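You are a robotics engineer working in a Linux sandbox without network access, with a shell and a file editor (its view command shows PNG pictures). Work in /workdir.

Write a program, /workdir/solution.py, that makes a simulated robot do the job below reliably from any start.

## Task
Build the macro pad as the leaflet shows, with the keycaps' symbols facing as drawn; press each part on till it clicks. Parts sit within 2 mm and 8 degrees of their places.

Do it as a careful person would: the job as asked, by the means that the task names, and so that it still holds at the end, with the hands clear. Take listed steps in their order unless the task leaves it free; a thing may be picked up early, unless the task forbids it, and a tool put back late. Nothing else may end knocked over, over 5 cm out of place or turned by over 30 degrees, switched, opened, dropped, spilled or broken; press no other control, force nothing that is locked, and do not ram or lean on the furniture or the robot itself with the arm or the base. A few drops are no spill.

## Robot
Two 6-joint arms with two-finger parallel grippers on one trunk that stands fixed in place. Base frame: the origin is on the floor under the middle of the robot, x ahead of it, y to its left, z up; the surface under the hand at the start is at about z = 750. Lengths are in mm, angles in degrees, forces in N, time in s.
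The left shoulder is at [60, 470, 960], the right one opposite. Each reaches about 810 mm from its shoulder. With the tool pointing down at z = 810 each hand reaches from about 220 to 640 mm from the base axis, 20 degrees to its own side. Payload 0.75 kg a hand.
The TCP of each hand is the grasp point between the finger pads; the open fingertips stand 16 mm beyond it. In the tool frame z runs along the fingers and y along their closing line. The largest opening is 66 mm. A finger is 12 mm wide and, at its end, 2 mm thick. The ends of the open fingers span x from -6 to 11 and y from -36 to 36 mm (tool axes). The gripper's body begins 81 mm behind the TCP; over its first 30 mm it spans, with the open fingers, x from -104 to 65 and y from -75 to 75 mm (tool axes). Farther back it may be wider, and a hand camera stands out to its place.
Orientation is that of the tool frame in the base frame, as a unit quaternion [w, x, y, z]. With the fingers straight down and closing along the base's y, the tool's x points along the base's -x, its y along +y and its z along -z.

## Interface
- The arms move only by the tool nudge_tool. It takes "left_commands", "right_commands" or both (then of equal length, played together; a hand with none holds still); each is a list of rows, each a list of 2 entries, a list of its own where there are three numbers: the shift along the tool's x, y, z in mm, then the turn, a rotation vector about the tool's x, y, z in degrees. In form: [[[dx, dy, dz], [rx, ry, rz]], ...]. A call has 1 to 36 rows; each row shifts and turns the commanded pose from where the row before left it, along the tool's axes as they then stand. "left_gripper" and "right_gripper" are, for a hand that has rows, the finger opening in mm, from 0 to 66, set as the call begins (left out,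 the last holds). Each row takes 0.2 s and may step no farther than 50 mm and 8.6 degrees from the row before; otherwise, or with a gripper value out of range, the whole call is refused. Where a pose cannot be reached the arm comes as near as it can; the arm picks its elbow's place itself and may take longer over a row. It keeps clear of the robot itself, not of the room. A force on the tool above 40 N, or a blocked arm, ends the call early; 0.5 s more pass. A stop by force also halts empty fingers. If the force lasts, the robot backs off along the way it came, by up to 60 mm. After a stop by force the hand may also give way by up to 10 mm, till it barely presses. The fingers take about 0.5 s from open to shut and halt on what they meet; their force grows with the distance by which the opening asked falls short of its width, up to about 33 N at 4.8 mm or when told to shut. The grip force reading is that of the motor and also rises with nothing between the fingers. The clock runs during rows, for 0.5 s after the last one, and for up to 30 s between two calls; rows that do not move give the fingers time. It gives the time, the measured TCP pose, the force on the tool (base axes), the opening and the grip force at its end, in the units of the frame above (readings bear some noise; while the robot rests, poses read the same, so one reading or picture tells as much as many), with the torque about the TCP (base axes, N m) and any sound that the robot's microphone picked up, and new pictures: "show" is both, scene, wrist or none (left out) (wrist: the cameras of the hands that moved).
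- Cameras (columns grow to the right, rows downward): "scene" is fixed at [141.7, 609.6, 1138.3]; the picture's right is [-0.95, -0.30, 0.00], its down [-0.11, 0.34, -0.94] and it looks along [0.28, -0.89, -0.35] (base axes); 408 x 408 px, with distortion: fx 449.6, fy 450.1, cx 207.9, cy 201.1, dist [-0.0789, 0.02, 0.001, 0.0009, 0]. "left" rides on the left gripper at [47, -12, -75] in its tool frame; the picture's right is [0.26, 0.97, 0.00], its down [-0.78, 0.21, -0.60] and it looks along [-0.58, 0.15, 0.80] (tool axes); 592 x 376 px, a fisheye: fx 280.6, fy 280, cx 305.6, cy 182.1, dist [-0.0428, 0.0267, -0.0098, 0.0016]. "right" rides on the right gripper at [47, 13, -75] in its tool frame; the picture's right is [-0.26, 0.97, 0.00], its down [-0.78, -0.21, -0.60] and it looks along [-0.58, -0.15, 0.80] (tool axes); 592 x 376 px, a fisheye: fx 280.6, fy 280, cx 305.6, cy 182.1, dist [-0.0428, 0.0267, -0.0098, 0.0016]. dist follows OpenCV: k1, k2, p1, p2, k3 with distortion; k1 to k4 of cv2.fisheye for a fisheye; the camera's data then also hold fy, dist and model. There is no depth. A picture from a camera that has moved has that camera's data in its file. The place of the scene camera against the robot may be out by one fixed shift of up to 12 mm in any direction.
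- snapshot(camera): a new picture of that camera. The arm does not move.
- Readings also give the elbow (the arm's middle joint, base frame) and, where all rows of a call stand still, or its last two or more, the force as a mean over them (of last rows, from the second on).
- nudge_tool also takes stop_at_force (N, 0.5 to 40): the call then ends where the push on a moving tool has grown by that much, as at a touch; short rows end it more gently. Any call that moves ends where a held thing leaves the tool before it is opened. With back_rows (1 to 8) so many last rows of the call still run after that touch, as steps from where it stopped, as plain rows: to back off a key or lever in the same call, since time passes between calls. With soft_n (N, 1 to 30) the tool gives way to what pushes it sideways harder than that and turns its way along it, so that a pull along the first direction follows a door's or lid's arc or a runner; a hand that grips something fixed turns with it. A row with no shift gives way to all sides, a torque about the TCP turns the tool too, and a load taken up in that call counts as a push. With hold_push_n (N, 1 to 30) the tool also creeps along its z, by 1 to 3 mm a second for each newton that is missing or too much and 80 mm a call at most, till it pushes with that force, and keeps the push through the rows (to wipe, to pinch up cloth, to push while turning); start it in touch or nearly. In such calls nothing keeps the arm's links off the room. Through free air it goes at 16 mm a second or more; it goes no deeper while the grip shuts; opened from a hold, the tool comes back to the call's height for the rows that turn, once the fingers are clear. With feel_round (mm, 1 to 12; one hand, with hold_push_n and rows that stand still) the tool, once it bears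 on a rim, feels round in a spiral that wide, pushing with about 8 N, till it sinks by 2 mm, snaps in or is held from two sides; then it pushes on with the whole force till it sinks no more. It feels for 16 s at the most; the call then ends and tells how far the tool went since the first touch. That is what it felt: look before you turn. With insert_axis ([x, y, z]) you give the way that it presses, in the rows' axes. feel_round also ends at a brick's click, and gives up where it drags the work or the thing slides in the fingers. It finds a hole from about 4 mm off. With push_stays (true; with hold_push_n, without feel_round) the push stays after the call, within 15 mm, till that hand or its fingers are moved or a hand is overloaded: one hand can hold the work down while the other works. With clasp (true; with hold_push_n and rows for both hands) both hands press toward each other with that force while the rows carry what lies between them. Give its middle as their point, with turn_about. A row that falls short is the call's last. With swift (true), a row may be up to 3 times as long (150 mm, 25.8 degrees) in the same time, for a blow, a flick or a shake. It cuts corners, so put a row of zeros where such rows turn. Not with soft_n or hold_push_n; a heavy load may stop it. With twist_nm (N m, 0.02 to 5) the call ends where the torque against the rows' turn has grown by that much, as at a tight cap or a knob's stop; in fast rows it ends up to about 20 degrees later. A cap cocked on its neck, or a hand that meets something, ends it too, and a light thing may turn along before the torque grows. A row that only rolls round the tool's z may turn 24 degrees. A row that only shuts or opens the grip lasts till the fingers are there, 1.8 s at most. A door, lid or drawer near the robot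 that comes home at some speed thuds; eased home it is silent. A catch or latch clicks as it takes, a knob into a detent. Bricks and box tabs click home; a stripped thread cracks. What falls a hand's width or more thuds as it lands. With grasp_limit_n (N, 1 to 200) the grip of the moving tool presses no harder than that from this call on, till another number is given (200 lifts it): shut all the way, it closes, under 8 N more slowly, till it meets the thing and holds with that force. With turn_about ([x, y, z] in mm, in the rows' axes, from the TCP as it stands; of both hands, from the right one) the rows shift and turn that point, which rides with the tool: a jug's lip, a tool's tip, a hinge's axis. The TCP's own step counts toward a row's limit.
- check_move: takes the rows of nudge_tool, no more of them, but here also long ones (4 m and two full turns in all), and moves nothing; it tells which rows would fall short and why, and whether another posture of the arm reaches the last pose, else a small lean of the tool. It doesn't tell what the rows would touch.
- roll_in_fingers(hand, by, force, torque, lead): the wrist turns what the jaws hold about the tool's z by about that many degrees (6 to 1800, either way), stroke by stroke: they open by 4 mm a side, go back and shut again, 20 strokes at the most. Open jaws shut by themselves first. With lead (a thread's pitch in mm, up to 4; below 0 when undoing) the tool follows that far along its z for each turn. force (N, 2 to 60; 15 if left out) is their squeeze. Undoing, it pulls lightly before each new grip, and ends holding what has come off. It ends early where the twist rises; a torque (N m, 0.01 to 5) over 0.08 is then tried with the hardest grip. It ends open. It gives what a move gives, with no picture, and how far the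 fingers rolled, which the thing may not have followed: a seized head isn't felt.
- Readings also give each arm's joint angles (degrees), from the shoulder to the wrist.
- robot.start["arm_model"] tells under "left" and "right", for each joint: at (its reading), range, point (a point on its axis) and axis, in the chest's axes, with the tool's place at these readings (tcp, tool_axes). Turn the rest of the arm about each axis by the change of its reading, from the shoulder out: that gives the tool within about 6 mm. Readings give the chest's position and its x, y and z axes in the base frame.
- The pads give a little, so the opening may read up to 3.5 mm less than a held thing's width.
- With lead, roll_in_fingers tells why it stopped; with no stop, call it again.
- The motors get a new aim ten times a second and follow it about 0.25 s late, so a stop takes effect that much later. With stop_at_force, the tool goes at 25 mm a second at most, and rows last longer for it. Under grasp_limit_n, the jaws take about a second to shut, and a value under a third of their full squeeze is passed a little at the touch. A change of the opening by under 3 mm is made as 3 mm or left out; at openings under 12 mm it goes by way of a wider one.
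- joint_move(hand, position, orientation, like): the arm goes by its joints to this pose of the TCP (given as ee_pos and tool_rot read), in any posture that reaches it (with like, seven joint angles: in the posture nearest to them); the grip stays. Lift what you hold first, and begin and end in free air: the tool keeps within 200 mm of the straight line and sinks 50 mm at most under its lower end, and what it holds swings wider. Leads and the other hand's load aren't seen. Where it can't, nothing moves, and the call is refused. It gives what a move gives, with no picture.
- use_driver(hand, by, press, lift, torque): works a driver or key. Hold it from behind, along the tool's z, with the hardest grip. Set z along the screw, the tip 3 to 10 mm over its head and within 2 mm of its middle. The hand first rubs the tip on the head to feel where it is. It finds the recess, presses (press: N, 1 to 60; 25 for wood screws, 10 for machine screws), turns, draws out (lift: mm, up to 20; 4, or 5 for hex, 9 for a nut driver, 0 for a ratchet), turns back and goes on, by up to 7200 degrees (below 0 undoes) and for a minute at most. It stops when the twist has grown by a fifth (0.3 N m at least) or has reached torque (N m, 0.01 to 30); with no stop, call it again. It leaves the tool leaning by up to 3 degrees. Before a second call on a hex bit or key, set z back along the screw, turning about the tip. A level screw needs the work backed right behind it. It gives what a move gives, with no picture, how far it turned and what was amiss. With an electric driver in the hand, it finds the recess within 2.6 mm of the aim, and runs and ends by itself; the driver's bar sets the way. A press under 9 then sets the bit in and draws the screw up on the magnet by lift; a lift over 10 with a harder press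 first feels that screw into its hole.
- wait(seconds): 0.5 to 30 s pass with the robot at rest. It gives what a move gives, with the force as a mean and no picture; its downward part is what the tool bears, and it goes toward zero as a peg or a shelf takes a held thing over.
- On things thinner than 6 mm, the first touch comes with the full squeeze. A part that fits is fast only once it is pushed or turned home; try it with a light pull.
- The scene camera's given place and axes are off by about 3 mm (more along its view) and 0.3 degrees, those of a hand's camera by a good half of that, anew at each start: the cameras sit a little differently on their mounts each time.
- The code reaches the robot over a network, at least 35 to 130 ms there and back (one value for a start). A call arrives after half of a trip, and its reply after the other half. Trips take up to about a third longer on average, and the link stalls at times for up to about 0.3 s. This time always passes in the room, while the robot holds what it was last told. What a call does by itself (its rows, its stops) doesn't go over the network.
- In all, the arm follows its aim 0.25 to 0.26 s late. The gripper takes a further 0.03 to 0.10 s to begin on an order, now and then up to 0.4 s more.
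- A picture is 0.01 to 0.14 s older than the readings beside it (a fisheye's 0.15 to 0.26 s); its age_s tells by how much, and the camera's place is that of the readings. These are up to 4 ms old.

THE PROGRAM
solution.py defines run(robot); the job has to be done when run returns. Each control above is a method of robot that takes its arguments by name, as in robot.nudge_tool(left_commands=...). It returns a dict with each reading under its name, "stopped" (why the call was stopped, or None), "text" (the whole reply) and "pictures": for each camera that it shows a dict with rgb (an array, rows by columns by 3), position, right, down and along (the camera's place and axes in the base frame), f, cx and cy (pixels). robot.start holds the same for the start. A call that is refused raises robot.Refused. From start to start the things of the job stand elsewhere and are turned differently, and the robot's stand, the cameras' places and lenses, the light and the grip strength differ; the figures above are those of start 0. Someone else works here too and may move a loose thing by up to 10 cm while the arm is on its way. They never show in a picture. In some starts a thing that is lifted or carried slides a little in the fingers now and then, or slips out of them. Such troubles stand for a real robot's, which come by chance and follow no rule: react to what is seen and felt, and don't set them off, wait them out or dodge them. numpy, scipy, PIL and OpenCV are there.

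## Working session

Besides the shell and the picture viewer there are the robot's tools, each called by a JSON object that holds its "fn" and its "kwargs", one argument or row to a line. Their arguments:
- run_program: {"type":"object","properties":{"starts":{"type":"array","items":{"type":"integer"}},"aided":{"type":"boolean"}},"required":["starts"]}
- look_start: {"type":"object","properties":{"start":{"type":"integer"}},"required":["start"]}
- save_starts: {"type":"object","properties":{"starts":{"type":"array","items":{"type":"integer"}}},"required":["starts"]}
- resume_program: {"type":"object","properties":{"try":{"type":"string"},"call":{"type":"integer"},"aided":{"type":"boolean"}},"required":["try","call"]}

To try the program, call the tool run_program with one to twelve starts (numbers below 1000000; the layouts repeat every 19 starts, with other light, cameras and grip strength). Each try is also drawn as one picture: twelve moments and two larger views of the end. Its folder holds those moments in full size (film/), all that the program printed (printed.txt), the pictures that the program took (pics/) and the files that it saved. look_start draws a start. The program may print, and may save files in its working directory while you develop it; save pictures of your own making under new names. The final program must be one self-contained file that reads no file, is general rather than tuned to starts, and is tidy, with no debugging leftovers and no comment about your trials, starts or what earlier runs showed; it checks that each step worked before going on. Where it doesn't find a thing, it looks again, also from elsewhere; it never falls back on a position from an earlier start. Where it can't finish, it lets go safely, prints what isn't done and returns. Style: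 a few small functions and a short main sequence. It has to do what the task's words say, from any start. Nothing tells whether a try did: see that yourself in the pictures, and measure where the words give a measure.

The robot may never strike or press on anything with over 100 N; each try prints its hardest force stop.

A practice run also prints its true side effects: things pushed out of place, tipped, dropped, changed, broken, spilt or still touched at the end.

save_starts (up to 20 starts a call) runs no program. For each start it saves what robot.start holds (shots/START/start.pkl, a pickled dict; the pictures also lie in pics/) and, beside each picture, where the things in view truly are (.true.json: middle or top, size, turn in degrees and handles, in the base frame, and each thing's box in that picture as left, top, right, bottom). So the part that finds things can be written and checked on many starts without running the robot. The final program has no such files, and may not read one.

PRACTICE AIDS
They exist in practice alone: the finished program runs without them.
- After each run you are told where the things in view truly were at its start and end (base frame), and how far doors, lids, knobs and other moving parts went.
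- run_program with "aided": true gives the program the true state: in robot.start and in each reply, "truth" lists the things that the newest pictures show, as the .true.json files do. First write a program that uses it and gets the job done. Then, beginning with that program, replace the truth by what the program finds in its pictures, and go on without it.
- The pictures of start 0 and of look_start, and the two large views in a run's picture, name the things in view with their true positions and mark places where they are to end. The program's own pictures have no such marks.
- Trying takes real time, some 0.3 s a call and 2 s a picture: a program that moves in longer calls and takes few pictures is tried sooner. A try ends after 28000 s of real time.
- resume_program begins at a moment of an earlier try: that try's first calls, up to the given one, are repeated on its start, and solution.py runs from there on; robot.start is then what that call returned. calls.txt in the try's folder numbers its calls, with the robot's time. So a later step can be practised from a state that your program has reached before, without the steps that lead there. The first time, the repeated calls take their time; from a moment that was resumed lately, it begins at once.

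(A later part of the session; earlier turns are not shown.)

```bash
cd /workdir && sed -n 420,1060p main.py
```

```text
        self.load, self.hold = None, None   # the part that it holds, and its pose in the tool frame
        self.lean, self.clicked = None, False

    def reading(self, name):
        return self.reply[f'{self.side}_{name}']

    def read(self):
        return pose(self.reading('ee_pos'), Rotation.from_quat(np.roll(self.reading('tool_rot'), -1)).as_matrix())

    def true(self):
        return nudged(self.read(), self.error)

    def as_read(self, tool):
        return pose(tool[:3, 3] - self.error[:3], rot(self.error[3:]).T @ tool[:3, :3])

    def slant(self, tilt=30, swing=0):
        """Tool axes with the jaws across the key rows, the wrist out to its side and the camera upright."""
        return rot(self.way * swing * UP) @ rot([-self.way * tilt, 0, 0]) @ rot(self.way * 90 * UP) @ DOWN

    def outward(self):
        way = self.read()[:2, 3] - self.shoulder
        return np.r_[way / norm(way), 0]

    def stretch(self, tool, shifts=0):
        return norm(apply(tool, WRIST)[:2] + shifts - self.shoulder, axis=-1)

    def rows(self, aims):
        """The rows that lead through these aims, rounded as the robot rounds them."""
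        rows = []
        for aim in aims:
            step = gap(inv(self.aim) @ aim)
            step = np.r_[step[:3].round(1), step[3:].round(2) * (norm(step[3:]) > .05)]
            rows.append([step[:3].tolist(), step[3:].tolist()])
            self.aim = self.aim @ twist(step)
        return rows

    def path(self, goals, stride):
        aims = [self.aim]
        for goal in goals:
            start, way = aims[-1], gap(goal, aims[-1])
            way[3:] *= norm(way[3:]) > .8   # a small turn shakes the wrist more than it helps
            count = int(np.ceil(max(norm(way[:3]) / stride, norm(way[3:]) / 7, 1)))
            aims += [nudged(start, way * (k + 1) / count) for k in range(count)]
        return aims[1:]

    def go(self, *tools, stride=30, opening=None):
        aims = self.path([self.as_read(tool) for tool in tools], stride)
        aims += aims[-1:]
        for k in range(0, len(aims), 36):
            play({self: aims[k:k + 36]}, opening)

    def shift(self, by, stride=4):
        play({self: self.path([shifted(self.aim, by)], stride)})

    def grip(self, opening, force=FIRM):
        play({self: [self.aim] * 3}, opening, grasp_limit_n=force)

    def beside(self, by):
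        """The aim that lies this far from where the arm has got to."""
        return pose(self.read()[:3, 3] + by, self.aim[:3, :3])

    def relax(self):
        """Ends a push, after which the aim is not known, by aiming at where the arm is."""
        self.aim = self.read()
        self.take(self.robot.joint_move(hand=self.side, position=self.reading('ee_pos'),
                                        orientation=self.reading('tool_rot'), like=self.reading('joint angles')))

    def take(self, reply):
        self.reply = reply
        self.clicked |= 'snap' in reply['text']
        if reply['stopped']:
            self.aim = self.read()

    def rise(self, to):
        """Takes up the slack of the joints and goes straight up till the TCP is truly about that high."""
        short = to - self.true()[2, 3]
        if short > 6:
            taut = self.beside(2.5 * self.outward() + 4.5 * UP)
            play({self: self.path([taut, shifted(taut, 6 * UP), shifted(taut, short * UP)], 8)})

    def travel(self, tool, floor, opening=None):
        """Goes over everything on the board to a pose above it."""
        def raised(end):
            return shifted(end, max(floor + CLEAR - end[2, 3], 0) * UP)

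        self.rise(floor + CLEAR - 10)
        if self.tracks:
            self.error = gap(*min(self.tracks, key=lambda track: distance(track[0], raised(tool))))
        self.go(raised(nudged(self.aim, self.error)), raised(tool), opening=opening)

    def park(self, floor):
        tool = pose([330, 340 * self.way, floor + 190], self.slant())
        if norm(gap(self.true(), tool)[:3]) > 50:
            self.travel(tool, floor)

    def settle(self, point, goal, tolerance):
        """Brings a point of the tool to the goal in small steps, against the joints' friction.
        Where it bears on something before, it takes that for the goal's height."""
        before = None
        for _ in range(22):
            over = max(apply(self.true(), point)[2] - goal[2], 0)
            if (self.read() - self.aim)[2, 3] > 11 + over / 3:
                self.error[2] -= over + 1
                self.shift(2 * self.outward() + 3 * UP)
            miss = goal - apply(self.true(), point)
            if (np.abs(miss) < tolerance).all():
                break
            if miss[2] < -2.5 or norm(miss[:2]) > 4:
                step, before = miss * [.7, .7, .6], None
            else:
                change = 0 if before is None else miss - before
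                step, before = np.clip(.5 * miss + .7 * change, -.6, .6), miss
            self.shift(step)

    def feel_in(self):
        """Goes down with what it holds, feels round with it till it sinks in, and pushes it on."""
        self.grip(0)
        down = (-UP @ self.aim[:3, :3]).tolist()
        if not play({self: [self.aim] * 3}, hold_push_n=FEEL, feel_round=3, insert_axis=down)['stopped']:
            self.relax()

    def press(self):
        """Pushes down harder and harder till something clicks. The soft arm would push outward too,
        so it aims inward and gives way to the force from the side."""
        for _ in range(14):
            force = np.array(self.reading('contact_force'))
            if self.clicked or force[2] > PRESS:
                break
            step = force * [.2, .2, 0] - 6 * (UP + .4 * self.outward())
            play({self: self.path([shifted(self.aim, step)], 4)}, stop_at_force=float(min(PRESS + 4 - force[2], 40)))
        self.relax()

    def photograph(self):
        picture = play({self: [self.aim]}, show='wrist')['pictures'][self.side]
        if self.mount_match < .9 and not self.load and self.reading('opening') > 20:
            self.calibrate(picture)
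        tool, half = self.true(), self.reading('opening') / 2
        blockers = [Thing(finger, tool @ pose([0, way * half, 0]), .5) for way, finger in FINGERS]
        if self.load:
            blockers.append(Thing(self.load.kind, tool @ self.hold, 1.5))
        return View(picture, tool @ self.mount, blockers)

    def calibrate(self, picture):
        """Finds where the camera sits on the hand from where it sees the fingers."""
        axes = Rotation.from_matrix(np.transpose([picture[k] for k in ('right', 'down', 'along')]))
        given = inv(self.read()) @ pose(picture['position'], axes.as_matrix())
        lines = FINGER_LINES + [0, self.reading('opening') / 2, 0]
        lines = np.vstack([lines, lines * [1, -1, 1]])
        jaws = Thing(Kind('jaws', Shape(lines, lines, False)), np.eye(4))
        match, move = View(picture, given).align([jaws], [], pose(given[:3, 3]), [1.5] * 3 + [.12] * 3, WIDE)
        if match >= self.mount_match:
            self.mount, self.mount_match = inv(move) @ given, match

    def correct(self, view, move):
        """Takes into account that the hand and its view are truly off by this move."""
        true = move @ self.true()
        self.error = gap(true, self.read())
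        self.tracks = [t for t in self.tracks if distance(t[0], true) > 25] + [(true, self.read())]
        carry([view] + view.blockers, move)

    def check_hold(self, view):
        """Measures how the part lies between the fingers, and gives how well that matches."""
        kind, tool = self.load.kind, self.true()
        part = Thing(kind, tool @ self.hold)
        pinch = pose(apply(part.at, kind.grip * UP), upright(0, yaw_of(part.at))[:3, :3])
        match, move = view.fit([part], view.blockers[:len(FINGERS)], pinch, (.4, 1.5, .4, 6, 4, 2),
                               guesses([0, 0, 0, 10, 0, 0], [0, 0, 0, 0, 10, 0], [0, 2.5, 0, 0, 0, 0], [0, 0, 4, 0, 0, 0]))
        if match > FAIR:
            self.hold = inv(tool) @ move @ part.at
        return match


def play(plans, opening=None, **options):
    """One call that takes each of these hands through its aims."""
    touching = 'hold_push_n' in options or 'stop_at_force' in options
    for hand, aims in plans.items():
        options[hand.side + '_commands'] = hand.rows(aims)
        if opening is not None:
            options[hand.side + '_gripper'] = float(opening)
    reply = hand.robot.nudge_tool(**options)
    for hand in plans:
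        hand.take(reply)
    if reply['stopped'] and not touching:
        raise Trouble(f'a move was stopped ({reply["stopped"]})')
    return reply


# ---------------------------------------------------------------------------------- the kit

# Where a hand looks for the pad (x, y to its own side), and then, from the pad, for the rest.
PAD_VIEWS = [(400, 160), (450, 40), (340, 40), (450, 280), (300, 280)]
PART_VIEWS = [[(-10, 60), (-60, 160), (25, 160)], [(25, 220), (-60, 220), (-100, 40), (70, 60), (-20, 120)]]


class Kit:
    """Where the board, the pad and the parts are, and what is done."""

    def __init__(self, robot):
        self.hands = [Hand(robot, 'right'), Hand(robot, 'left')]
        self.pad, self.board = Thing(PAD, pose((TABLE + 8 + PAD_HEIGHT) * UP)), None
        self.loose, self.fitted, self.steps = [], [], list(STEPS)
        self.slid = np.zeros(3)     # how far the hands have moved the board

    @property
    def floor(self):
        return self.pad.place[2] - PAD_HEIGHT

    @property
    def built(self):
        return [self.pad] + self.fitted

    @property
    def things(self):
        return self.built + self.loose + ([self.board] if self.board else [])

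    def seat(self, kind, spot):
        return self.pad.at @ pose([*spot, kind.seat])

    def needed(self):
        """The kinds of the parts that should still lie about."""
        kinds = [kind for kind, _ in self.steps]
        return kinds[1:] if any(hand.load for hand in self.hands) else kinds

    def missing(self):
        kinds = self.needed()
        for part in self.loose:
            kinds.remove(part.kind)
        return kinds

    def visit(self, hand, tool, opening=None):
        """Takes one hand to a pose over the board, with the other one out of its way."""
        for other in self.hands:
            if other is not hand:
                other.park(self.floor)
        hand.travel(tool, self.floor, None if hand.load else opening)

    def look_from(self, hand, place):
        """A picture from this place, or from as near to it as the arm reaches."""
        tool = pose(place, hand.slant())
        inward = np.r_[hand.shoulder - apply(tool, WRIST)[:2], 0]
        self.visit(hand, shifted(tool, inward * max(1 - EASY / norm(inward), 0)), 55)
        return hand.photograph()

    def register(self, hand, view, things, turn, rise=3):
        """Corrects the hand's pose by these things in its picture, if they match."""
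        frame = pose(apply(hand.true(), 30 * UP))
        match, move = view.fit(things, view.blockers, frame, [4, 4, rise] + [turn] * 3, guesses())
        if match > FAIR:
            hand.correct(view, inv(move))
        return match > FAIR

    def look(self, hand, group):
        """Measures where a group of things lies against the hand, if it is about where it was."""
        view, first = hand.photograph(), group[0]
        high = hand.true()[2, 3] > self.floor + 65
        if first is self.board:
            self.register(hand, view, self.things, 3)
        else:   # one small part tells too little about the height
            self.register(hand, view, self.built + self.loose, .6, 1 if first is self.pad or high else .01)
        covers = view.blockers + [t for t in self.things if t not in group]
        starts = guesses([3, 0, 0, 0, 0, 0], [0, 3, 0, 0, 0, 0])
        if first.kind in [SWITCH] + KEYCAPS:
            starts = [view.colour_offset(first, self.board)]
        rise = 1 if first.kind in (PAD, SWITCH) else .01
        match, move = view.fit(group, covers, first.at, (3, 3, rise, .01, .01, 6), starts)
        if match < (FAIR if high or first is self.pad else POOR):
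            raise Trouble(f'the {first.kind.name} is not where it was')
        if match > FAIR:
            level = pose((first.place - apply(move, first.place)) * UP)
            hand.correct(view, level)
            carry(group, level @ move)
        return view

    def survey(self):
        """Finds the pad, the board and all parts that are still to be fitted."""
        self.board, self.loose = None, []
        for hand in self.hands:
            hand.tracks = []
        self.find_pad()
        sightings, sure = [], False
        for views in PART_VIEWS:
            for hand, (x, y) in itertools.product(self.hands, views):
                first = not hand.tracks
                if first or views is PART_VIEWS[0] or not sure:
                    view = self.look_from(hand, apply(self.pad.at, [x, y * hand.way, 115]))
                    if self.anchor(hand, view) if first else self.register(hand, view, self.things, 1.5):
                        sightings += self.sight(view)
                        sure = self.choose(sightings)
        if not self.board or not all(hand.tracks for hand in self.hands):
            raise Trouble('the board was not found')
        self.square_up()

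    def pad_in(self, view):
        places = [t.at for t in view.candidates(PAD, self.floor)[:10]]
        return view.best_of(self.built, places, [], (10, 10, 10, 4, 4, 6), GOOD)

    def find_pad(self):
        for (x, y), hand in itertools.product(PAD_VIEWS, self.hands):
            at = self.pad_in(self.look_from(hand, [x, y * hand.way, TABLE + 215]))
            if at is not None:
                return carry(self.built, upright([*at[:2, 3], self.pad.place[2]], yaw_of(at)) @ inv(self.pad.at))
        raise Trouble('the pad was not found')

    def anchor(self, hand, view):
        """Ties a hand whose error is not known yet to the pad, if that is in the picture."""
        at = self.pad_in(view)
        if at is not None:
            hand.correct(view, self.pad.at @ inv(at))
        return at is not None

    def find_board(self, view):
        """A rail alone leaves open where along it the board lies, so several places are tried."""
        rough = [t for t in view.candidates(BOARD, self.floor)
                 if (np.abs(apply(inv(t.at), self.pad.place)[:2]) < [130, 200]).all()]
        places = [t.at @ pose([x, 0, 0]) for t in rough[:3] for x in range(-60, 61, 20)]
        at = view.best_of(rough[:1], places, self.built, (10, 10, .01, .01, .01, 4), .92)
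        return None if at is None else Thing(BOARD, at)

    def sight(self, view):
        """All in this picture that may be a part, each with its match."""
        self.board = self.board or self.find_board(view)
        sightings = []
        for kind in dict.fromkeys(self.needed() if self.board else ()):
            for part in list(filter(self.on_mat, view.candidates(kind, self.floor, self.board)))[:30]:
                match, move = view.align([part], view.blockers + self.built, part.at, LEVEL, least=30)
                carry([part], move)
                if match > FAIR and view.shows(apply(part.at, kind.shape.solid), view.blockers).mean() > .9:
                    sightings.append((match, part))
        return sightings

    def choose(self, sightings):
        """Takes the best sightings for the parts, and tells whether all are found beyond doubt."""
        self.loose, worst = [], 0
        for match, part in sorted(sightings, key=lambda s: -s[0]):
            if part.kind in self.missing() and all(norm(t.place - part.place) > 13 for t in self.loose):
                self.loose.append(part)
                worst = match
        return self.board and not self.missing() and (worst > .72 or not self.loose)

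    def on_mat(self, part):
        on_board, on_pad = (np.abs(apply(inv(t.at), part.place)[:2]) for t in (self.board, self.pad))
        return (on_board < [115, 238]).all() and (on_pad > [62, 80]).any()

    def square_up(self):
        """Turns and shifts all that was found so that, on the whole, the hands are where they read."""
        true, read = np.array([t for hand in self.hands for t in hand.tracks])[..., :3, 3].swapaxes(0, 1)
        a, b = ((p - p.mean(0)) @ [1, 1j, 0] for p in (true, read))
        move = upright(read.mean(0), np.angle(np.vdot(a, b), deg=True)) @ pose(-true.mean(0))
        carry(self.things, move)
        for hand in self.hands:
            hand.tracks = [(move @ true, read) for true, read in hand.tracks]
            hand.error = gap(*hand.tracks[-1])


# ----------------------------------------------------------------------------------- the job

PAST = 1


def tool_for(kind, at, slant):
    """The tool's pose that holds a part at this pose, with the lower corner of the tips past its middle."""
    past = slant[:, 0] * [1, 1, 0]
    return at @ pose(kind.grip * UP + PAST * past / norm(past) - slant @ TIP, slant)


def squared(kit, part):
    """Of the poses in which the part is the same, the one that is turned least against the pad."""
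    turn = yaw_of(inv(kit.pad.at) @ part.at)
    return part.at @ upright(0, (wrapped(turn, part.kind.symmetry) if part.kind.symmetry else 0) - turn)


def grasps(kit, part, spot, shifts=0):
    """Each way to move the part to its seat, as (stretch of the arm, hand, slant)."""
    kind = part.kind
    for hand in kit.hands:
        for slant in [hand.slant()] if kind.symmetry else [hand.slant(32, swing) for swing in (0, 20)]:
            take, put = (tool_for(kind, at, slant) for at in (squared(kit, part), kit.seat(kind, spot)))
            bracket = apply(inv(kit.pad.at) @ take, BRACKET)
            if (np.abs(bracket[:2]) > [75, 95]).any() or bracket[2] > 30:
                yield np.maximum(hand.stretch(take, shifts), hand.stretch(put, shifts)), hand, slant


def pairs(kit):
    """The steps that are left, each with a loose part for it."""
    parts = sorted(kit.loose, key=lambda part: -norm(part.place - kit.pad.place))
    for kind, spot in kit.steps:
        part = next((p for p in parts if p.kind is kind), None)
        if part:
            parts.remove(part)
            yield part, spot


def bring_within_reach(kit):
    """Slides the board no farther than it takes for the arms to reach every part and its seat."""
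    shifts = np.vstack([[0, 0], np.mgrid[-70:-9:5, -90:91:5].reshape(2, -1).T - kit.slid[:2]])
    worst = np.zeros(len(shifts))
    for part, spot in pairs(kit):
        worst = np.maximum(worst, np.min([g[0] for g in grasps(kit, part, spot, shifts)] or [worst], axis=0))
    best = np.argmin(norm(shifts, axis=1) + 10 * (worst - EASY).clip(0))
    if worst[0] > max(worst[best], EASY) + 7:
        slide_board(kit, np.r_[shifts[best], 0])


def straddle_rail(kit, hand):
    """Brings the open fingers round a free stretch of the rail on the hand's side."""
    def room(spot):
        return min([norm(t.place - spot[:3, 3]) - t.kind.shape.radius for t in kit.loose] + [40])

    spot = max((kit.board.at @ pose([x, RAIL_Y * hand.way, 5]) for x in range(-70, 11, 5)), key=room)
    tool = spot @ pose(-DOWN @ TIP, DOWN)
    hand.travel(tool, kit.floor, RAIL_WIDTH + 16)
    kit.look(hand, [kit.board])
    hand.go(shifted(tool, 15 * UP), stride=10)
    hand.settle(TIP, spot[:3, 3], (3, 1, 1.5))


def drag(hands, by):
    """Moves the hands level and together, though they trail their aims. Gives how far they came."""
    def done():
        return ([hand.read()[:3, 3] for hand in hands] - starts) * [1, 1, 0]

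    starts = np.array([hand.read()[:3, 3] for hand in hands])
    # An arm that pushes outward would also bear down, and jam the board on the table.
    play({hand: [hand.beside(4 * (hand.outward() @ by) / norm(by) * UP)] * 2 for hand in hands})
    for _ in range(5):
        count = int(norm(by - done(), axis=1).max() / 4 + .5)
        if count:
            play({hand: [shifted(hand.aim, way * (k + 1) / count) for k in range(count)]
                  for hand, way in zip(hands, by - done())})
    play({hand: [hand.beside(0)] * 2 for hand in hands})
    return done().mean(0)


def slide_board(kit, by):
    """Takes the board by both rails and slides it over the table."""
    try:
        for hand in kit.hands:
            straddle_rail(kit, hand)
        play({hand: [hand.aim] * 3 for hand in kit.hands}, 0, grasp_limit_n=FIRM)
        if any(abs(hand.reading('opening') - RAIL_WIDTH) > 4 for hand in kit.hands):
            raise Trouble('a rail of the board was missed')
        done = drag(kit.hands, by)
        carry(kit.things, pose(done))
        kit.slid += done
    finally:
        play({hand: [hand.aim] * 3 for hand in kit.hands}, RAIL_WIDTH + 16)
        for hand in kit.hands:
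            hand.rise(kit.floor + CLEAR)


def close_in(kit, hand, part, slant, higher):
    """Brings the open fingers round the part."""
    def tool(height):
        return shifted(tool_for(part.kind, squared(kit, part), slant), height * UP)

    hand.go(tool(14), stride=10)
    for _ in range(4):
        kit.look(hand, [part])
        goal, tolerance = apply(tool(higher), TIP), np.array([.35, 1, .8])
        if (np.abs(goal - apply(hand.true(), TIP)) < 1.3 * tolerance).all():
            break
        hand.settle(TIP, goal, tolerance)


def pick(kit, part, spot):
    """Takes the part with the hand that reaches it and its seat best, and gives that hand."""
    kind = part.kind
    stretch, hand, slant = min(grasps(kit, part, spot), key=lambda g: g[0], default=(np.inf, None, None))
    if stretch > FARTHEST:
        raise Trouble(f'the {kind.name} is out of reach')
    kit.visit(hand, tool_for(kind, squared(kit, part), slant), kind.width + 11)
    kit.look(hand, [part])
    higher = 0
    for _ in range(3):
        close_in(kit, hand, part, slant, higher)
        hand.hold = inv(hand.true()) @ squared(kit, part)
        hand.hold[1, 3] = 0
        hand.grip(0, GENTLE)
        wider = hand.reading('opening') - kind.width
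        if abs(wider) < .8:
            kit.loose.remove(part)
            hand.load, hand.lean, hand.clicked = part, slant, False
            return hand
        hand.grip(kind.width + 11)
        higher += np.sign(wider)
    raise Trouble(f'the {kind.name} was not gripped')


def bring_over(kit, hand, at, hover, group):
    """Brings the held part just over that pose, looking at the things of the group on the way."""
    def tool(height):
        axes = at()[:3, :3] @ hand.lean
        return pose(at()[:3, 3] + (height + 2) * UP - axes @ apply(hand.hold, 2 * UP), axes)

    def look():
        if hand.check_hold(kit.look(hand, group)) < FAIR:
            raise Trouble(f'the {hand.load.kind.name} does not lie right in the fingers')

    kit.visit(hand, tool(0))
    look()
    hand.go(tool(hover + 10), stride=10)
    for _ in range(4):
        look()
        foot = apply(hand.hold, 2 * UP)
        goal, tolerance = apply(tool(hover), foot), np.array([.5, .5, 1.2])
        if (np.abs(goal - apply(hand.true(), foot)) < 1.5 * tolerance).all():
            break
        hand.settle(foot, goal, tolerance)


def off_seat(kit, hand, spot):
    """Where the held part is from its seat."""
    return apply(inv(kit.seat(hand.load.kind, spot)) @ hand.true() @ hand.hold, 2 * UP) - 2 * UP


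def engaged(kit, hand, spot):
    """Whether the held part is seen to be in its hole or on its pin."""
    if hand.check_hold(kit.look(hand, kit.built)) < FAIR:
        return False
    *aside, height = off_seat(kit, hand, spot)
    return norm(aside) < 2 and height < hand.load.kind.hover - 3.5


def let_go(hand):
    part, hand.load = hand.load, None
    hand.grip(part.kind.width + 10)


def press_top(kit, hand, spot):
    """Lets go of the part on its seat, and presses on its top with the shut fingers."""
    def top(over):
        return apply(kit.seat(kind, spot), (height + kind.top + over) * UP)

    kind, height = hand.load.kind, max(off_seat(kit, hand, spot)[2], 1)
    let_go(hand)
    for _ in range(3):
        if not hand.clicked:
            hand.rise(top(10)[2] - (hand.true()[:3, :3] @ TIP)[2])
            hand.grip(0)
            kit.look(hand, kit.built)
            hand.settle(TIP, top(1), (1, 1, 1))
            hand.press()


def press_home(kit, hand, spot):
    """Sets the held part on its seat, presses it on till it clicks, and lets go of it."""
    kind = hand.load.kind
    bring_over(kit, hand, lambda: kit.seat(kind, spot), kind.hover, kit.built)
    hand.feel_in()
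    if not hand.clicked and engaged(kit, hand, spot):
        hand.press()
        if not hand.clicked and kind not in KEYCAPS and engaged(kit, hand, spot):
            press_top(kit, hand, spot)
    if not hand.clicked:
        raise Trouble(f'the {kind.name} did not click')
    kit.fitted.append(Thing(kind, kit.seat(kind, spot)))
    kit.steps.pop(0)
    if hand.load:
        let_go(hand)
    hand.rise(kit.floor + CLEAR - 10)


def put_back(kit, hand):
    """Sets the held part down where it was taken."""
    part = hand.load
    tool = pose(part.place, squared(kit, part)[:3, :3] @ hand.lean)
    tool = shifted(tool, part.place - (tool @ hand.hold)[:3, 3])
    kit.visit(hand, tool)
    hand.go(shifted(tool, 12 * UP), stride=10)
    hand.settle(hand.hold[:3, 3], part.place, (1, 1, 1))
    let_go(hand)
    hand.rise(kit.floor + CLEAR - 10)


def do_step(kit):
    kind, spot = kit.steps[0]
    hand = next((h for h in kit.hands if h.load), None)
    if not hand:
        if not any(part.kind is kind for part in kit.loose):
            raise Trouble(f'the {kind.name} was not found')
        bring_within_reach(kit)
        hand = pick(kit, *next(pairs(kit)))
    press_home(kit, hand, spot)


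def recover(kit, failures):
    """Finds everything anew, unless a held part is yet to be tried again. One that keeps failing is set down."""
    for hand in kit.hands:
        if hand.load:
            hand.grip(0, GENTLE)
            if hand.reading('opening') < hand.load.kind.width - 5:
                hand.load = None
        hand.rise(kit.floor + CLEAR - 10)
        if hand.load and failures % 4 == 0:
            put_back(kit, hand)
    if failures % 2 == 0 or not any(hand.load for hand in kit.hands):
        kit.survey()


def persist(kit, action, tries):
    """Does the action, looking round anew after each mishap. Tells whether it got done."""
    for failures in range(tries):
        try:
            if failures:
                recover(kit, failures)
            action(kit)
            return True
        except (Trouble, kit.hands[0].robot.Refused) as trouble:
            print('Trouble:', trouble)
    return False


def slide_back(kit):
    if norm(kit.slid) > 15:
        slide_board(kit, -kit.slid - [4, 0, 0])


def clear_hands(kit):
    for hand in kit.hands:
        if hand.load:
            put_back(kit, hand)
        hand.park(kit.floor)


def run(robot):
    kit = Kit(robot)
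    if persist(kit, Kit.survey, 2):
        while kit.steps and persist(kit, do_step, 6):
            pass
        persist(kit, clear_hands, 2)
        persist(kit, slide_back, 3)
    persist(kit, clear_hands, 2)
    left = ', '.join(kind.name for kind, _ in kit.steps)
    print(f'Not fitted: {left}.' if left else 'The macro pad is built.')
```

```bash
cd /workdir && cat dev.py var.py var2.py; cat lg.py; ls; ls runs | tail -20; cat t23.py
```

```text
# ================================================================= DEV APPENDIX
import pickle as _pk, time as _tm, os as _os, builtins as _bi, random as _rd, traceback as _tb
np.set_printoptions(suppress=True, precision=2, linewidth=220)
cv2.setNumThreads(1)
_LOG = []; _F = []
def print(*a):
    if not _F: _F.append(open('dev.txt', 'w'))
    _bi.print(*a, file=_F[0], flush=True)
    if str(a[0]).startswith(('Trouble', 'Not fitted', 'The macro')): _bi.print(*a, f'(step {len(_S["kit"].fitted)})')
def _near(reply, p, name=None):
    T = [t for t in reply.get('truth') or [] if name is None or name in t['name']]
    if not T: return ''
    t = min(T, key=lambda t: norm(np.array(t['centre']) - p))
    return f"{t['name']} {t['centre']} yaw {t['yaw']} tilt {t['tilt']}"
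def _wrap(owner, name, after=None, before=None):
    f = getattr(owner, name) if not isinstance(owner, dict) else owner[name]
    def g(*a, **k):
        if before: before(*a, **k)
        r = f(*a, **k)
        if after: after(r, *a, **k)
        return r
    if isinstance(owner, dict): owner[name] = g
    else: setattr(owner, name, g)
_S = dict(fit=0, shifts=0, calls=0)
def _fit(r, *a, **k): _S['fit'] = r[0]; _S.setdefault('fits', []).append(round(float(r[0]), 2))
_wrap(View, 'fit', _fit)
def _photo(v, h):
    v.hand = h; _S['fits'] = []
    pic = dict(h.reply['pictures'][h.side]); pic['rgb'] = cv2.imencode('.png', pic['rgb'])[1]
    _LOG.append(dict(h=h.side, n=_S['calls'], pic=pic, read=h.read(), error=h.error.copy(), mount=h.mount, opening=h.reading('opening'),
                     load=h.load and h.load.kind.name, hold=None if h.hold is None else h.hold.copy(), clock=h.reply['clock'], truth=h.reply.get('truth'),
                     things=[(t.kind.name, t.at.copy()) for t in _S['kit'].things], fitted=len(_S['kit'].fitted)))
_wrap(Hand, 'photograph', _photo)
_wrap(Kit, '__init__', lambda r, k, robot: _S.update(kit=k))
_wrap(Hand, 'calibrate', lambda r, h, p: print('  mount', h.side, round(h.mount_match, 2)))
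_look0 = Kit.look
def _look(kit, h, group):
    try: return _look0(kit, h, group)
    finally:
        _LOG[-1]['after'] = dict(error=h.error.copy(), things=[(t.kind.name, t.at.copy()) for t in kit.things])
        print(f'  look#{len(_LOG)-1} c{_S["calls"]} t={h.reply["clock"]:.0f}', _S['fits'], 'err', h.error.round(1), group[0].kind.name, group[0].place.round(1), round(yaw_of(group[0].at), 1), 'tip', (apply(h.true(), TIP) - group[0].place).round(1) if not h.load else '')
Kit.look = _look
def _rel(h): return gap(inv(_S['kit'].seat(*_S['kit'].steps[0])) @ h.true() @ h.hold @ pose(2 * UP)).round(1) - [0, 0, 2, 0, 0, 0]
def _hold(q, h, v):
    _LOG[-1]['hold2'] = h.hold.copy(); P = h.true() @ h.hold
    print('     hold', round(q, 2), _rel(h), 'tip', apply(inv(h.hold), TIP).round(1), 'open', h.reading('opening'), 'tool', gap(h.true(), _S['kit'].pad.at @ pose(axes=h.lean))[3:].round(1), _near(h.reply, P[:3, 3] + 8 * UP))
_wrap(Hand, 'check_hold', _hold)
_wrap(Hand, 'shift', lambda *a, **k: _S.update(shifts=_S['shifts'] + 1))
_wrap(Hand, 'settle', lambda r, h, p, g, t: print('     settle', _S['shifts'], (g - apply(h.true(), p)).round(2), 'lag', gap(h.aim, h.read())[:3].round(1)), lambda *a: _S.update(shifts=0))
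def _sight(r, k, v):
    _LOG[-1]['after'] = dict(error=v.hand.error.copy(), things=[(t.kind.name, t.at.copy()) for t in k.things])
    print(f'  sight#{len(_LOG)-1} c{_S["calls"]}', v.hand.side, _S['fits'], 'board', k.board is not None, 'seen', len(r), 'missing before', len(k.missing()), v.hand.error.round(1))
_wrap(Kit, 'sight', _sight)
def _survey(r, k):
    print('SURVEY', [(t.kind.name[:7], *t.place[:2].round().astype(int).tolist(), round(yaw_of(t.at))) for t in [k.pad, k.board] + k.loose], 'floor', round(k.floor, 1), [h.error.round(1) for h in k.hands], 'MISSING', [x.name for x in k.missing()])
_wrap(Kit, 'survey', _survey)
_play0 = play
def play(plans, opening=None, **k):
    _S['calls'] += 1; h = list(plans)[0]; t0 = h.reply['clock']
    reply = _play0(plans, opening, **k)
    for l in reply['text'].split('\n'):
        if not l.startswith(('left_', 'right_', 'clock', 'chest', 'left joints', 'right joints', 'stops so far')) and l.strip() and '.png' not in l: print('   TEXT', l[:200])
    if ('hold_push_n' in k or 'stop_at_force' in k) and h.load:
        print('  PUSH', f'c{_S["calls"]}', h.load.kind.name, round(k['stop_at_force']) if 'stop_at_force' in k else 'feel', _rel(h), h.reading('contact_force'), h.reading('opening'), 'dt', round(reply['clock'] - t0, 1), 'clicked', h.clicked)
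    elif 'stop_at_force' in k: print('  TOP', f'c{_S["calls"]}', round(k['stop_at_force']), (apply(h.true(), TIP) - apply(_S['kit'].seat(*_S['kit'].steps[0]), _S['kit'].steps[0][0].top * UP)).round(1), h.reading('contact_force'), 'clicked', h.clicked)
    if len(plans) > 1: print('  BOTH', [(h.reading('ee_pos'), h.reading('contact_force'), h.reading('opening')) for h in plans])
    return reply
_grip0 = Hand.grip
def _grip(h, opening, force=FIRM):
    z = h.read()[:3, 3]
    _grip0(h, opening, GENTLE if force != FIRM else FIRM)
    if opening == 0 and h.reading('opening') > 1 and not h.load: print('  GRIP', h.side, h.reading('opening'), h.reading('finger_force'), 'moved', (h.read()[:3, 3] - z).round(1), _S.get('par'), 'tip', apply(inv(h.hold), TIP).round(2), _near(h.reply, (h.true() @ h.hold)[:3, 3] + 8 * UP))
    elif opening == 0 and h.load: print('  SQUEEZE', h.reading('opening'), h.reading('finger_force'))
Hand.grip = _grip
def _relax(r, h):
    _S['calls'] += 1; print('  RELAX', gap(h.read(), h.aim).round(1), h.reading('contact_force'), h.reply['stopped'])
_wrap(Hand, 'relax', _relax)
def _before_pick(kit, part, spot):
    _vary(part)
    print('=====', len(kit.fitted), part.kind.name, np.round(spot, 1), f'c{_S["calls"]}', sorted((round(float(g[0])), g[1].side) for g in grasps(kit, part, spot)))
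_wrap(globals(), 'pick', None, _before_pick)
_wrap(globals(), 'put_back', None, lambda *a: print('PUT BACK'))
_wrap(globals(), 'slide_board', lambda r, kit, by: print('SLID', kit.slid), lambda kit, by: print('SLIDE', by))
def _start(): return int(_os.getcwd().split('start')[-1])
def _vary(part): pass
def _setup(): pass
_run = run
def run(robot):
    t = _tm.process_time(); _setup()
    try: _run(robot)
    except Exception: print(_tb.format_exc()); raise
    finally:
        _pk.dump(_LOG, open('log.pkl', 'wb')); print('cpu', round(_tm.process_time() - t))
def _vary(part):
    global PAST, GENTLE
    PAST = _rd.choice([0, 1.5]); GENTLE = _rd.choice([10, 15, 20])
    _S['par'] = (PAST, GENTLE)
_persist0 = persist
def persist(kit, action, tries):
    if action is do_step and max(h.reply['clock'] for h in kit.hands) > 1700: print('Trouble: out of time'); return False
    ok = _persist0(kit, action, min(tries, 3))
    if not ok and action is do_step and _S.setdefault('skips', 0) < 2:
        _S['skips'] += 1; print('SKIP'); _persist0(kit, clear_hands, 1)
        kind, spot = kit.steps[0]; kit.steps[:] = [s for s in kit.steps if s[1] != spot or (kind is not SWITCH and s[0] is not kind)]
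        return _persist0(kit, Kit.survey, 1)
    return ok
def _setup():
    STEPS[:] = STEPS[16:] + STEPS[:1]
from dv import *
import sys
def load(run): return pickle.load(open(f'runs/{run}/log.pkl','rb'))
def pic(o): p=dict(o['pic']);p['rgb']=cv2.imdecode(p['rgb'],1) if p['rgb'].ndim<3 else p['rgb'];return p
def view(o,after=True):
    a=o.get('after') if after and o.get('after') else o
    X=nudged(o['read'],a['error']);B=fingers(X,o['opening'])
    W=[Thing(KINDS[n],at) for n,at in a['things']]
    if o['load']: B.append(Thing(KINDS[o['load']],X@o.get('hold2',o['hold']),1.5))
    return View(pic(o),X@o['mount'],B),W,X
def raw(v,centre,size,sc): return draw(v,[],[],centre,size,sc)
if __name__=='__main__':
    L=load(sys.argv[1]);mode=sys.argv[2];ims=[]
    for i in map(int,sys.argv[3:]):
        v,W,X=view(L[i]);held=v.blockers[4:]
        if mode=='full': ims.append(text(draw(v,W+held,v.blockers[:4],sc=1.2),str(i)))
        elif mode=='raw': ims.append(text(draw(v,[],[],sc=1.2),str(i)))
        elif mode=='tip': ims.append(text(draw(v,W+held,v.blockers[:4],apply(X,[3,0,16]),55,3),str(i)))
        elif mode=='tipraw': ims.append(text(draw(v,[],[],apply(X,[3,0,16]),55,3),str(i)))
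    sheet(ims,min(len(ims),2 if mode in('full','raw') else 4))
P1.pkl
W0.pkl
W1.pkl
__pycache__
an1.py
an2.py
ba0.py
ba1.py
core.py
crop.py
dev.py
ds.pkl
dv.py
ed1.py
ed2.py
edge.py
exp023.py
fba.pkl
fba.py
g1.py
g2.py
lg.py
lib.py
main.py
main_v1.py
main_v2.py
main_v3.py
mont.py
montage.py
o1.py
o34.pkl
o35.pkl
pics
plot.py
probe.py
reach.py
reach2.py
reg.py
runs
shots
sol_028.py
solution.py
start0
t1.py
t10.py
t11.py
t12.py
t13.py
t14.py
t15.py
t16.py
t17.py
t18.py
t19.py
t2.py
t20.py
t21.py
t22.py
t23.py
t24.py
t25.py
t26.py
t27.py
t28.py
t29.py
t3.py
t30.py
t31.py
t32.py
t33.py
t34.py
t35.py
t4.py
t5.py
t6.py
t7.py
t8.py
t9.py
v
var.py
var2.py
vis.py
028_start39
028_start40
028_start41
028_start43
028_start44
028_start45
028_start46
028_start50
028_start53
028_start54
028_start56
029_start45
030_start45
031_start45
032_start25
032_start32
032_start35
032_start39
033_start25
034_start25
import glob,re,sys
pat,kind=sys.argv[1],sys.argv[2]
for f in sorted(glob.glob(f'runs/{pat}/dev.txt')):
    T=open(f).read().split('=====')[1:]
    for b in T:
        L=b.split('\n')
        if kind not in L[0]: continue
        out=[f.split('start')[1][:-8],L[0].split()[0],L[0].split()[1][:3]];last=None
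        for l in L:
            if l.startswith('  GRIP'):
                m=re.search(r'GRIP (\w)\w+ ([\d.]+) [\d.]+ moved \[(.*?)\] (\(.*?\)|None) tip \[(.*?)\]',l);t=m[5].split()
                if last: out.append(last);last=None
                out.append(f"G{m[1]}{m[2]}{m[4].replace(' ','')}z{float(t[2]):.1f}")
            elif l.startswith('     hold'):
                m=re.search(r'hold ([\d.]+) \[(.*?)\] tip \[(.*?)\] open ([\d.]+)',l);r=[float(x) for x in m[2].split()];t=[float(x) for x in m[3].split()]
                last=f"[{r[0]:.1f},{r[1]:.1f},{r[2]:.1f} p{r[3]:.0f} r{r[4]:.0f} y{t[1]:.0f} z{t[2]:.0f}]"
            elif l.startswith('  PUSH'):
                m=re.search(r'(feel|\d+) \[(.*?)\] .* dt ([\d.]+) clicked (\w)',l);r=m[2].split()
                if last: out.append(last);last=None
                out.append(f"P{m[1][:2]}:{r[2]},{float(m[3]):.0f}s{m[4]}")
            elif l.startswith('  SQUEEZE'): out.append('S'+l.split()[1])
            elif l.startswith('  TOP'):
                m=re.search(r'\[(.*?)\] .* clicked (\w)',l)
                if last: out.append(last);last=None
                out.append('T'+','.join(m[1].split())+m[2])
            elif l.startswith('Trouble'):
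                if last: out.append(last);last=None
                out.append('!'+('LEFT' if 'left the tool' in l else 'FORCE' if 'limit' in l else l[-5:]))
        print(' '.join(out)[:int(sys.argv[3]) if len(sys.argv)>3 else 170])
```

```bash
cd /workdir && ls runs | sed 's/_start.*//' | sort | uniq -c | tr '\n' ' '; echo; for f in runs/0{2,3}*/dev.txt; do n=$(grep -c '^=====' $f); d=$(grep -c 'Trouble.*left the tool' $f); [ $n -gt 0 ] && echo -n "$(dirname $f | sed 's/runs.//'):$n/$d  "; done; echo; grep -h -B3 -A1 'Trouble.*left the tool' runs/028*/dev.txt | cut -c1-220 | head -80
```

```text
      1 002       1 003       1 004       1 005       1 006       1 007       1 008       1 009       1 010       1 011       1 012       2 013       1 014       1 015       1 016       3 017       3 018       3 019       1 020       2 021       1 022       1 023       8 024       2 025       2 026       8 027      12 028       1 029       1 030       1 031       4 032       1 033       1 034 
027_start19:25/1  027_start20:23/0  027_start22:16/1  027_start25:17/2  027_start26:24/0  027_start27:27/1  027_start32:22/1  027_start35:26/1  028_start38:4/0  028_start39:8/1  028_start40:10/0  028_start41:9/0  028_start43:12/1  028_start44:8/0  028_start45:9/1  028_start46:11/0  028_start50:13/0  028_start53:6/0  028_start54:7/0  028_start56:4/0  032_start25:5/1  032_start32:4/0  032_start35:7/0  032_start39:5/0  
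  sight#49 c293 right [] board False seen 0 missing before 15 [ 5.6 -3.1  1.4  1.6  2.3 -4.4]
  sight#50 c295 right [1.0] board False seen 0 missing before 15 [ 4.  -3.8  2.4  1.8  2.  -4.6]
  sight#51 c297 right [0.98] board False seen 0 missing before 15 [ 3.5 -2.9  2.2  1.3  1.6 -4.4]
Trouble: a move was stopped (stopped in row 12 (left hand): the held thing left the tool; the commanded pose is now the measured one)
SKIP
--
     settle 14 [-0.1   0.72 -0.7 ] lag [-0.   4.1 -4. ]
  look#54 c294 t=452 [0.64, 0.8] err [-0.8  1.1 -1.   0.5  2.5  0.1] switch [469.4  77.5 758.6] -0.4 tip [ 0.  -0.4  8.6]
  GRIP left 14.3 33.1 moved [ 0.2  0.3 -0.1] (8, 0, 12) tip [-0.03 -0.39  8.6 ] key switch [470.0, 79.0, 768.0] yaw -90.0 tilt 0
Trouble: a move was stopped (stopped in row 6 (left hand): the held thing left the tool; the commanded pose is now the measured one)
  sight#56 c304 right [] board True seen 7 missing before 15 [ 3.6  0.7  0.   0.6  3.8 -4.7]
--
     settle 6 [-0.   -0.97  0.  ] lag [-2.7  1.4 -4.6]
  look#90 c319 t=572 [0.81, 0.78] err [-2.2 -2.8 -3.7  0.3 -0.8 -3.3] switch [377.8 189.3 757.2] 0.0 tip [0.  0.8 7.9]
  GRIP left 14.6 29.8 moved [ 0.2 -0.1 -0.1] (8, 0, 20) tip [-0.03  0.8   7.88] key switch [376.0, 189.0, 768.0] yaw -90.0 tilt 0
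Trouble: a move was stopped (stopped in row 3 (left hand): the held thing left the tool; the commanded pose is now the measured one)
  sight#92 c329 right [] board False seen 0 missing before 15 [ 2.   1.4  3.   1.5 -1.5  1.4]
```

```bash
cd /workdir && cat t27.py; cat dv.py; cat t33.py; ls runs/028_start40; head -30 runs/028_start40/calls.txt | cut -c1-200
```

```text
import pickle,sys,glob,numpy as np
for f in sorted(glob.glob(f'runs/{sys.argv[1]}/log.pkl')):
    L=pickle.load(open(f,'rb'));seen=[]
    for i,o in enumerate(L):
        for t in o['truth'] or []:
            if t['tilt']>8 and t['centre'][2]<775 and not any(s['name']==t['name'] and np.linalg.norm(np.subtract(s['centre'],t['centre']))<8 for s in seen):
                seen.append(t);print(f[5:-8],i,o['fitted'],t)
from main import *
import pickle,time,glob
np.set_printoptions(suppress=True, precision=2, linewidth=200)
cv2.setNumThreads(1)
KINDS={k.name:k for k in [BOARD,PAD,SWITCH,DISPLAY]+KEYCAPS+KNOBS}
def fingers(X,op): return [Thing(k,X@pose([0,w*op/2,0]),.5) for w,k in FINGERS]
def world(d):
    W=[Thing(BOARD,pose([375,-90,758])),Thing(PAD,pose([395,-90,775.8]))]+[Thing(SWITCH,pose([435-60*(i//4),125.3-35*(i%4),759])) for i in range(8)]
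    for k,v in dict(orange=[447,-203],white=[387,-203],blue=[327,-203],teal=[447,-252],purple=[387,-252],yellow=[327,-252],red=[387,-301],green=[447,-301]).items(): W.append(Thing(KINDS[k+' keycap'],pose(v+[758])))
    W+=[Thing(KNOBS[0],pose([310.2,59.7,758])),Thing(KNOBS[1],pose([310.2,114.8,758])),Thing(DISPLAY,pose([297,-70,758]))]
    carry(W,pose(d));return W
def draw(v,things,covers,centre=None,size=40,sc=2):
    im=(255*((v.rgb[:,:,::-1]-1)/255.)**.7).astype(np.uint8);o=np.zeros(2)
    if centre is not None:
        c=v.project(np.array(centre)).round().astype(int);o=c-size;im=cv2.copyMakeBorder(im,300,300,300,300,0)[o[1]+300:o[1]+300+2*size,o[0]+300:o[0]+300+2*size]
    im=cv2.resize(im,None,fx=sc,fy=sc,interpolation=cv2.INTER_CUBIC)
    for u in v.project(v.samples(list(things),list(covers))[0]):
        cv2.circle(im,tuple(np.round(((u-o+.5)*sc-.5)*16).astype(int).tolist()),10,(0,255,0),-1,cv2.LINE_AA,4)
    return im[::-1,::-1].copy()
def sheet(ims,n,name='v/m.png'):
    ims=list(ims)
    while len(ims)%n: ims.append(ims[0]*0)
    cv2.imwrite(name,np.vstack([np.hstack(ims[i:i+n]) for i in range(0,len(ims),n)]))
def text(im,s): cv2.putText(im,s,(3,14),0,.45,(0,255,255),1);return im
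from lg import *
ims=[]
for run,i in [('032_start35',14),('032_start35',41),('032_start39',30),('032_start25',19)]:
    L=load(run);v,W,X=view(L[i])
    P=min([t for t in W if t.kind in KNOBS],key=lambda t:norm((t.place-apply(X,TIP))[:2]))
    ims.append(text(draw(v,W+v.blockers[4:],v.blockers[:4],P.place+10*UP,50,3),f'{run} {i}'))
    ims.append(draw(v,[],[],P.place+10*UP,50,3))
for run,i in [('032_start35',41),('032_start39',30)]:
    L=load(run);v,W,X=view(L[i]);im=draw(v,W,v.blockers[:4],sc=1);im=cv2.copyMakeBorder(im,0,0,4,4,0);ims+=[im[76:,:300],im[76:,300:]]
sheet(ims,4)
calls.txt
dev.txt
film
film.png
log.pkl
pics
printed.txt
solution.py
1 3.8 s nudge_tool
2 7.8 s nudge_tool
3 8.6 s nudge_tool
4 10.7 s nudge_tool
5 11.5 s nudge_tool
6 14.9 s nudge_tool
7 15.7 s nudge_tool
8 18.1 s nudge_tool
9 18.9 s nudge_tool
10 22.1 s nudge_tool
11 26.2 s nudge_tool
12 27.0 s nudge_tool
13 29.9 s nudge_tool
14 30.7 s nudge_tool
15 33.2 s nudge_tool
16 34.0 s nudge_tool
17 38.3 s nudge_tool
18 40.7 s nudge_tool
19 41.5 s nudge_tool
20 44.0 s nudge_tool
21 44.8 s nudge_tool
22 47.9 s nudge_tool
23 48.7 s nudge_tool
24 51.7 s nudge_tool
25 52.5 s nudge_tool
26 55.1 s nudge_tool
27 55.9 s nudge_tool
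28 59.1 s nudge_tool
29 62.1 s nudge_tool
30 62.9 s nudge_tool
```

```bash
cd /workdir && python t27.py '0[23]*' | sed "s/'size.*'yaw/'yaw/" | cut -c1-200; for f in runs/027*/dev.txt runs/028*/dev.txt runs/032*/dev.txt; do grep -B6 'Trouble.*left the tool' $f | grep -E 'GRIP|hold|Trouble' | sed "s#^#$(basename $(dirname $f)) #" | sed 's/a move was stopped//; s/the held thing.*//' | cut -c1-190; done
```

```text
027_start19 Trouble:  (stopped in row 4 (left hand): 
027_start22   GRIP left 12.8 32.0 moved [ 0.1 -0.1 -0.2] (11.5, 4.5, 'fast') tip [ 0.01 -4.2  11.34] key switch [376.0, 126.0, 768.0] yaw -90.0 tilt 0
027_start22 Trouble:  (stopped in row 10 (left hand): 
027_start25   GRIP left 12.8 28.3 moved [ 0.3 -0.1  0.2] (11.5, 4.5, 'fast') tip [-0.04 -3.67 11.61] key switch [411.0, 1.0, 768.0] yaw -90.0 tilt 0
027_start25 Trouble:  (stopped in row 5 (left hand): 
027_start25   GRIP right 16.3 29.0 moved [0.1 1.6 0.7] (2, 1.5, 'fast') tip [0.   0.67 2.02] yellow keycap [304.0, -269.0, 764.0] yaw -90.0 tilt 0
027_start25 Trouble:  (stopped in row 9 (right hand): 
027_start27   GRIP right 16.4 33.1 moved [-0.3 -0.6 -0.3] (2, 3, 'fast') tip [-0.06  2.94  1.81] yellow keycap [327.0, -200.0, 764.0] yaw -90.0 tilt 0
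027_start27 Trouble:  (stopped in row 8 (right hand): 
027_start32 Trouble:  (stopped in row 2 (left hand): 
027_start35   GRIP left 12.8 28.6 moved [0.1 0.6 0.7] (11.5, 4.5, 'fast') tip [ 0.12 -5.49 11.73] key switch [363.0, 195.0, 769.0] yaw -90.0 tilt 0
027_start35 Trouble:  (stopped in row 5 (left hand): 
028_start39 Trouble: the pad is not where it was
028_start39   GRIP left 14.5 32.8 moved [ 0.2 -0.2  0.1] (9, 1.5, 20) tip [-0.19 -1.6   8.74] key switch [478.0, -32.0, 836.0] yaw -89.0 tilt 0
028_start39 Trouble:  (stopped in row 12 (left hand): 
028_start43   GRIP left 14.3 33.1 moved [ 0.2  0.3 -0.1] (8, 0, 12) tip [-0.03 -0.39  8.6 ] key switch [470.0, 79.0, 768.0] yaw -90.0 tilt 0
028_start43 Trouble:  (stopped in row 6 (left hand): 
028_start45   GRIP left 14.6 29.8 moved [ 0.2 -0.1 -0.1] (8, 0, 20) tip [-0.03  0.8   7.88] key switch [376.0, 189.0, 768.0] yaw -90.0 tilt 0
028_start45 Trouble:  (stopped in row 3 (left hand): 
032_start25   GRIP left 13.1 19.7 moved [-0.3 -0.9  0.4] (1.5, 20) tip [-0.11 -1.27 10.9 ] key switch [434.0, -29.0, 768.0] yaw -90.0 tilt 0
032_start25 Trouble:  (stopped in row 8 (left hand): Traceback (most recent call last):
  File "/workdir/t27.py", line 5, in <module>
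    for t in o['truth'] or []:
             ~^^^^^^^^^
KeyError: 'truth'
```

```bash
cd /workdir && sed -i "s/o\['truth'\] or/o.get('truth') or/; s/o\['fitted'\]/o.get('fitted')/" t27.py && python t27.py '0[23]*' | cut -c1-220; cat runs/027_start35/printed.txt | tail -5 | cut -c1-600; sed -n 1,60p t28.py
```

```text
027_start19 52 3 {'name': 'key switch', 'centre': [521.0, 19.0, 757.0], 'size': [16.0, 16.0, 18.0], 'yaw': -129.0, 'tilt': 105, 'foot_top_z': [748.0, 767.0]}
027_start22 86 3 {'name': 'key switch', 'centre': [428.0, 38.0, 769.0], 'size': [16.0, 16.0, 18.0], 'yaw': 88.0, 'tilt': 118, 'foot_top_z': [758.0, 781.0]}
027_start25 121 2 {'name': 'key switch', 'centre': [414.0, 104.0, 769.0], 'size': [16.0, 16.0, 18.0], 'yaw': 90.0, 'tilt': 105, 'foot_top_z': [760.0, 779.0]}
027_start27 215 11 {'name': 'yellow keycap', 'centre': [528.0, -157.0, 756.0], 'size': [18.0, 18.0, 12.0], 'yaw': 137.0, 'tilt': 180, 'foot_top_z': [750.0, 761.0]}
027_start35 101 8 {'name': 'key switch', 'centre': [363.0, 200.0, 770.0], 'size': [16.0, 16.0, 18.0], 'yaw': -69.0, 'tilt': 73, 'foot_top_z': [760.0, 780.0]}
028_start38 54 1 {'name': 'key switch', 'centre': [393.0, 125.0, 766.0], 'size': [16.0, 16.0, 18.0], 'yaw': -91.0, 'tilt': 129, 'foot_top_z': [754.0, 777.0]}
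028_start38 99 1 {'name': 'key switch', 'centre': [436.0, 73.0, 770.0], 'size': [16.0, 16.0, 18.0], 'yaw': 90.0, 'tilt': 141, 'foot_top_z': [758.0, 782.0]}
028_start39 52 3 {'name': 'key switch', 'centre': [347.0, 132.0, 765.0], 'size': [16.0, 16.0, 18.0], 'yaw': -104.0, 'tilt': 105, 'foot_top_z': [756.0, 775.0]}
028_start39 110 5 {'name': 'key switch', 'centre': [512.0, 98.0, 769.0], 'size': [16.0, 16.0, 18.0], 'yaw': 82.0, 'tilt': 105, 'foot_top_z': [760.0, 779.0]}
028_start43 55 4 {'name': 'key switch', 'centre': [450.0, 42.0, 766.0], 'size': [16.0, 16.0, 18.0], 'yaw': 117.0, 'tilt': 60, 'foot_top_z': [755.0, 777.0]}
028_start43 84 5 {'name': 'key switch', 'centre': [438.0, 37.0, 765.0], 'size': [16.0, 16.0, 18.0], 'yaw': 115.0, 'tilt': 105, 'foot_top_z': [756.0, 775.0]}
028_start44 40 0 {'name': 'key switch', 'centre': [409.0, 107.0, 770.0], 'size': [16.0, 16.0, 18.0], 'yaw': -93.0, 'tilt': 26, 'foot_top_z': [758.0, 781.0]}
028_start44 82 1 {'name': 'key switch', 'centre': [403.0, 81.0, 770.0], 'size': [16.0, 16.0, 18.0], 'yaw': -90.0, 'tilt': 32, 'foot_top_z': [758.0, 782.0]}
028_start45 71 2 {'name': 'key switch', 'centre': [438.0, 189.0, 770.0], 'size': [16.0, 16.0, 18.0], 'yaw': -90.0, 'tilt': 29, 'foot_top_z': [758.0, 782.0]}
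028_start45 91 2 {'name': 'key switch', 'centre': [376.0, 192.0, 769.0], 'size': [16.0, 16.0, 18.0], 'yaw': 89.0, 'tilt': 105, 'foot_top_z': [760.0, 779.0]}
028_start46 49 1 {'name': 'key switch', 'centre': [372.0, 177.0, 770.0], 'size': [16.0, 16.0, 18.0], 'yaw': -91.0, 'tilt': 32, 'foot_top_z': [758.0, 782.0]}
028_start54 46 1 {'name': 'key switch', 'centre': [360.0, 265.0, 770.0], 'size': [16.0, 16.0, 18.0], 'yaw': -89.0, 'tilt': 32, 'foot_top_z': [758.0, 782.0]}
028_start54 125 4 {'name': 'key switch', 'centre': [360.0, 199.0, 770.0], 'size': [16.0, 16.0, 18.0], 'yaw': -90.0, 'tilt': 32, 'foot_top_z': [758.0, 782.0]}
032_start25 34 3 {'name': 'key switch', 'centre': [432.0, -12.0, 769.0], 'size': [16.0, 16.0, 18.0], 'yaw': 89.0, 'tilt': 105, 'foot_top_z': [760.0, 779.0]}
Trouble: a move was stopped (stopped in row 1 (right hand): the force on the tool passed its limit at 45 N (the readings are from after the stop); the commanded pose is now the measured one) (step 15)
Trouble: a move was stopped (stopped in row 2 (right hand): the force on the tool passed its limit at 48 N (the readings are from after the stop); the commanded pose is now the measured one) (step 15)
Trouble: a move was stopped (stopped in row 1 (right hand): the force on the tool passed its limit at 40 N (the readings are from after the stop); the commanded pose is now the measured one) (step 15)
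Trouble: a move was stopped (stopped in row 2 (right hand): the force on the tool passed its limit at 49 N (the readings are from after the stop); the commanded pose is now the measured one) (step 15)
Not fitted: teal keycap. (step 15)
from lg import *
H={'switch':9,'display':8.5,'small knob':8,'large knob':8}
for f in sorted(glob.glob(f'runs/{sys.argv[1]}/log.pkl')):
    L=pickle.load(open(f,'rb'));out=[];prev=None
    for i,o in enumerate(L):
        if not o['load'] or 'after' not in o or 'hold2' not in o:
            prev=None if not o['load'] else prev;continue
        X=nudged(o['read'],o['after']['error']);pad=o['after']['things'][0][1]
        tip=apply(X,TIP);P=X@o['hold2']
        T=[t for t in o['truth'] or [] if o['load'].split()[0] in t['name'] and t['centre'][2]>778]
        if not T: continue
        t=max(T,key=lambda t:t['centre'][2])
        z=tip[2]-pad[2,3]+775.8-(t['centre'][2]-H.get(o['load'],5.85))
        if prev!=(o['load'],o['fitted']): out.append(f"| {o['load'][:3]}")
        prev=(o['load'],o['fitted']);out.append(f"{z:.0f}"+(f"/t{t['tilt']}" if t['tilt']>7 else ''))
    print(f[5:-8],' '.join(out))
```

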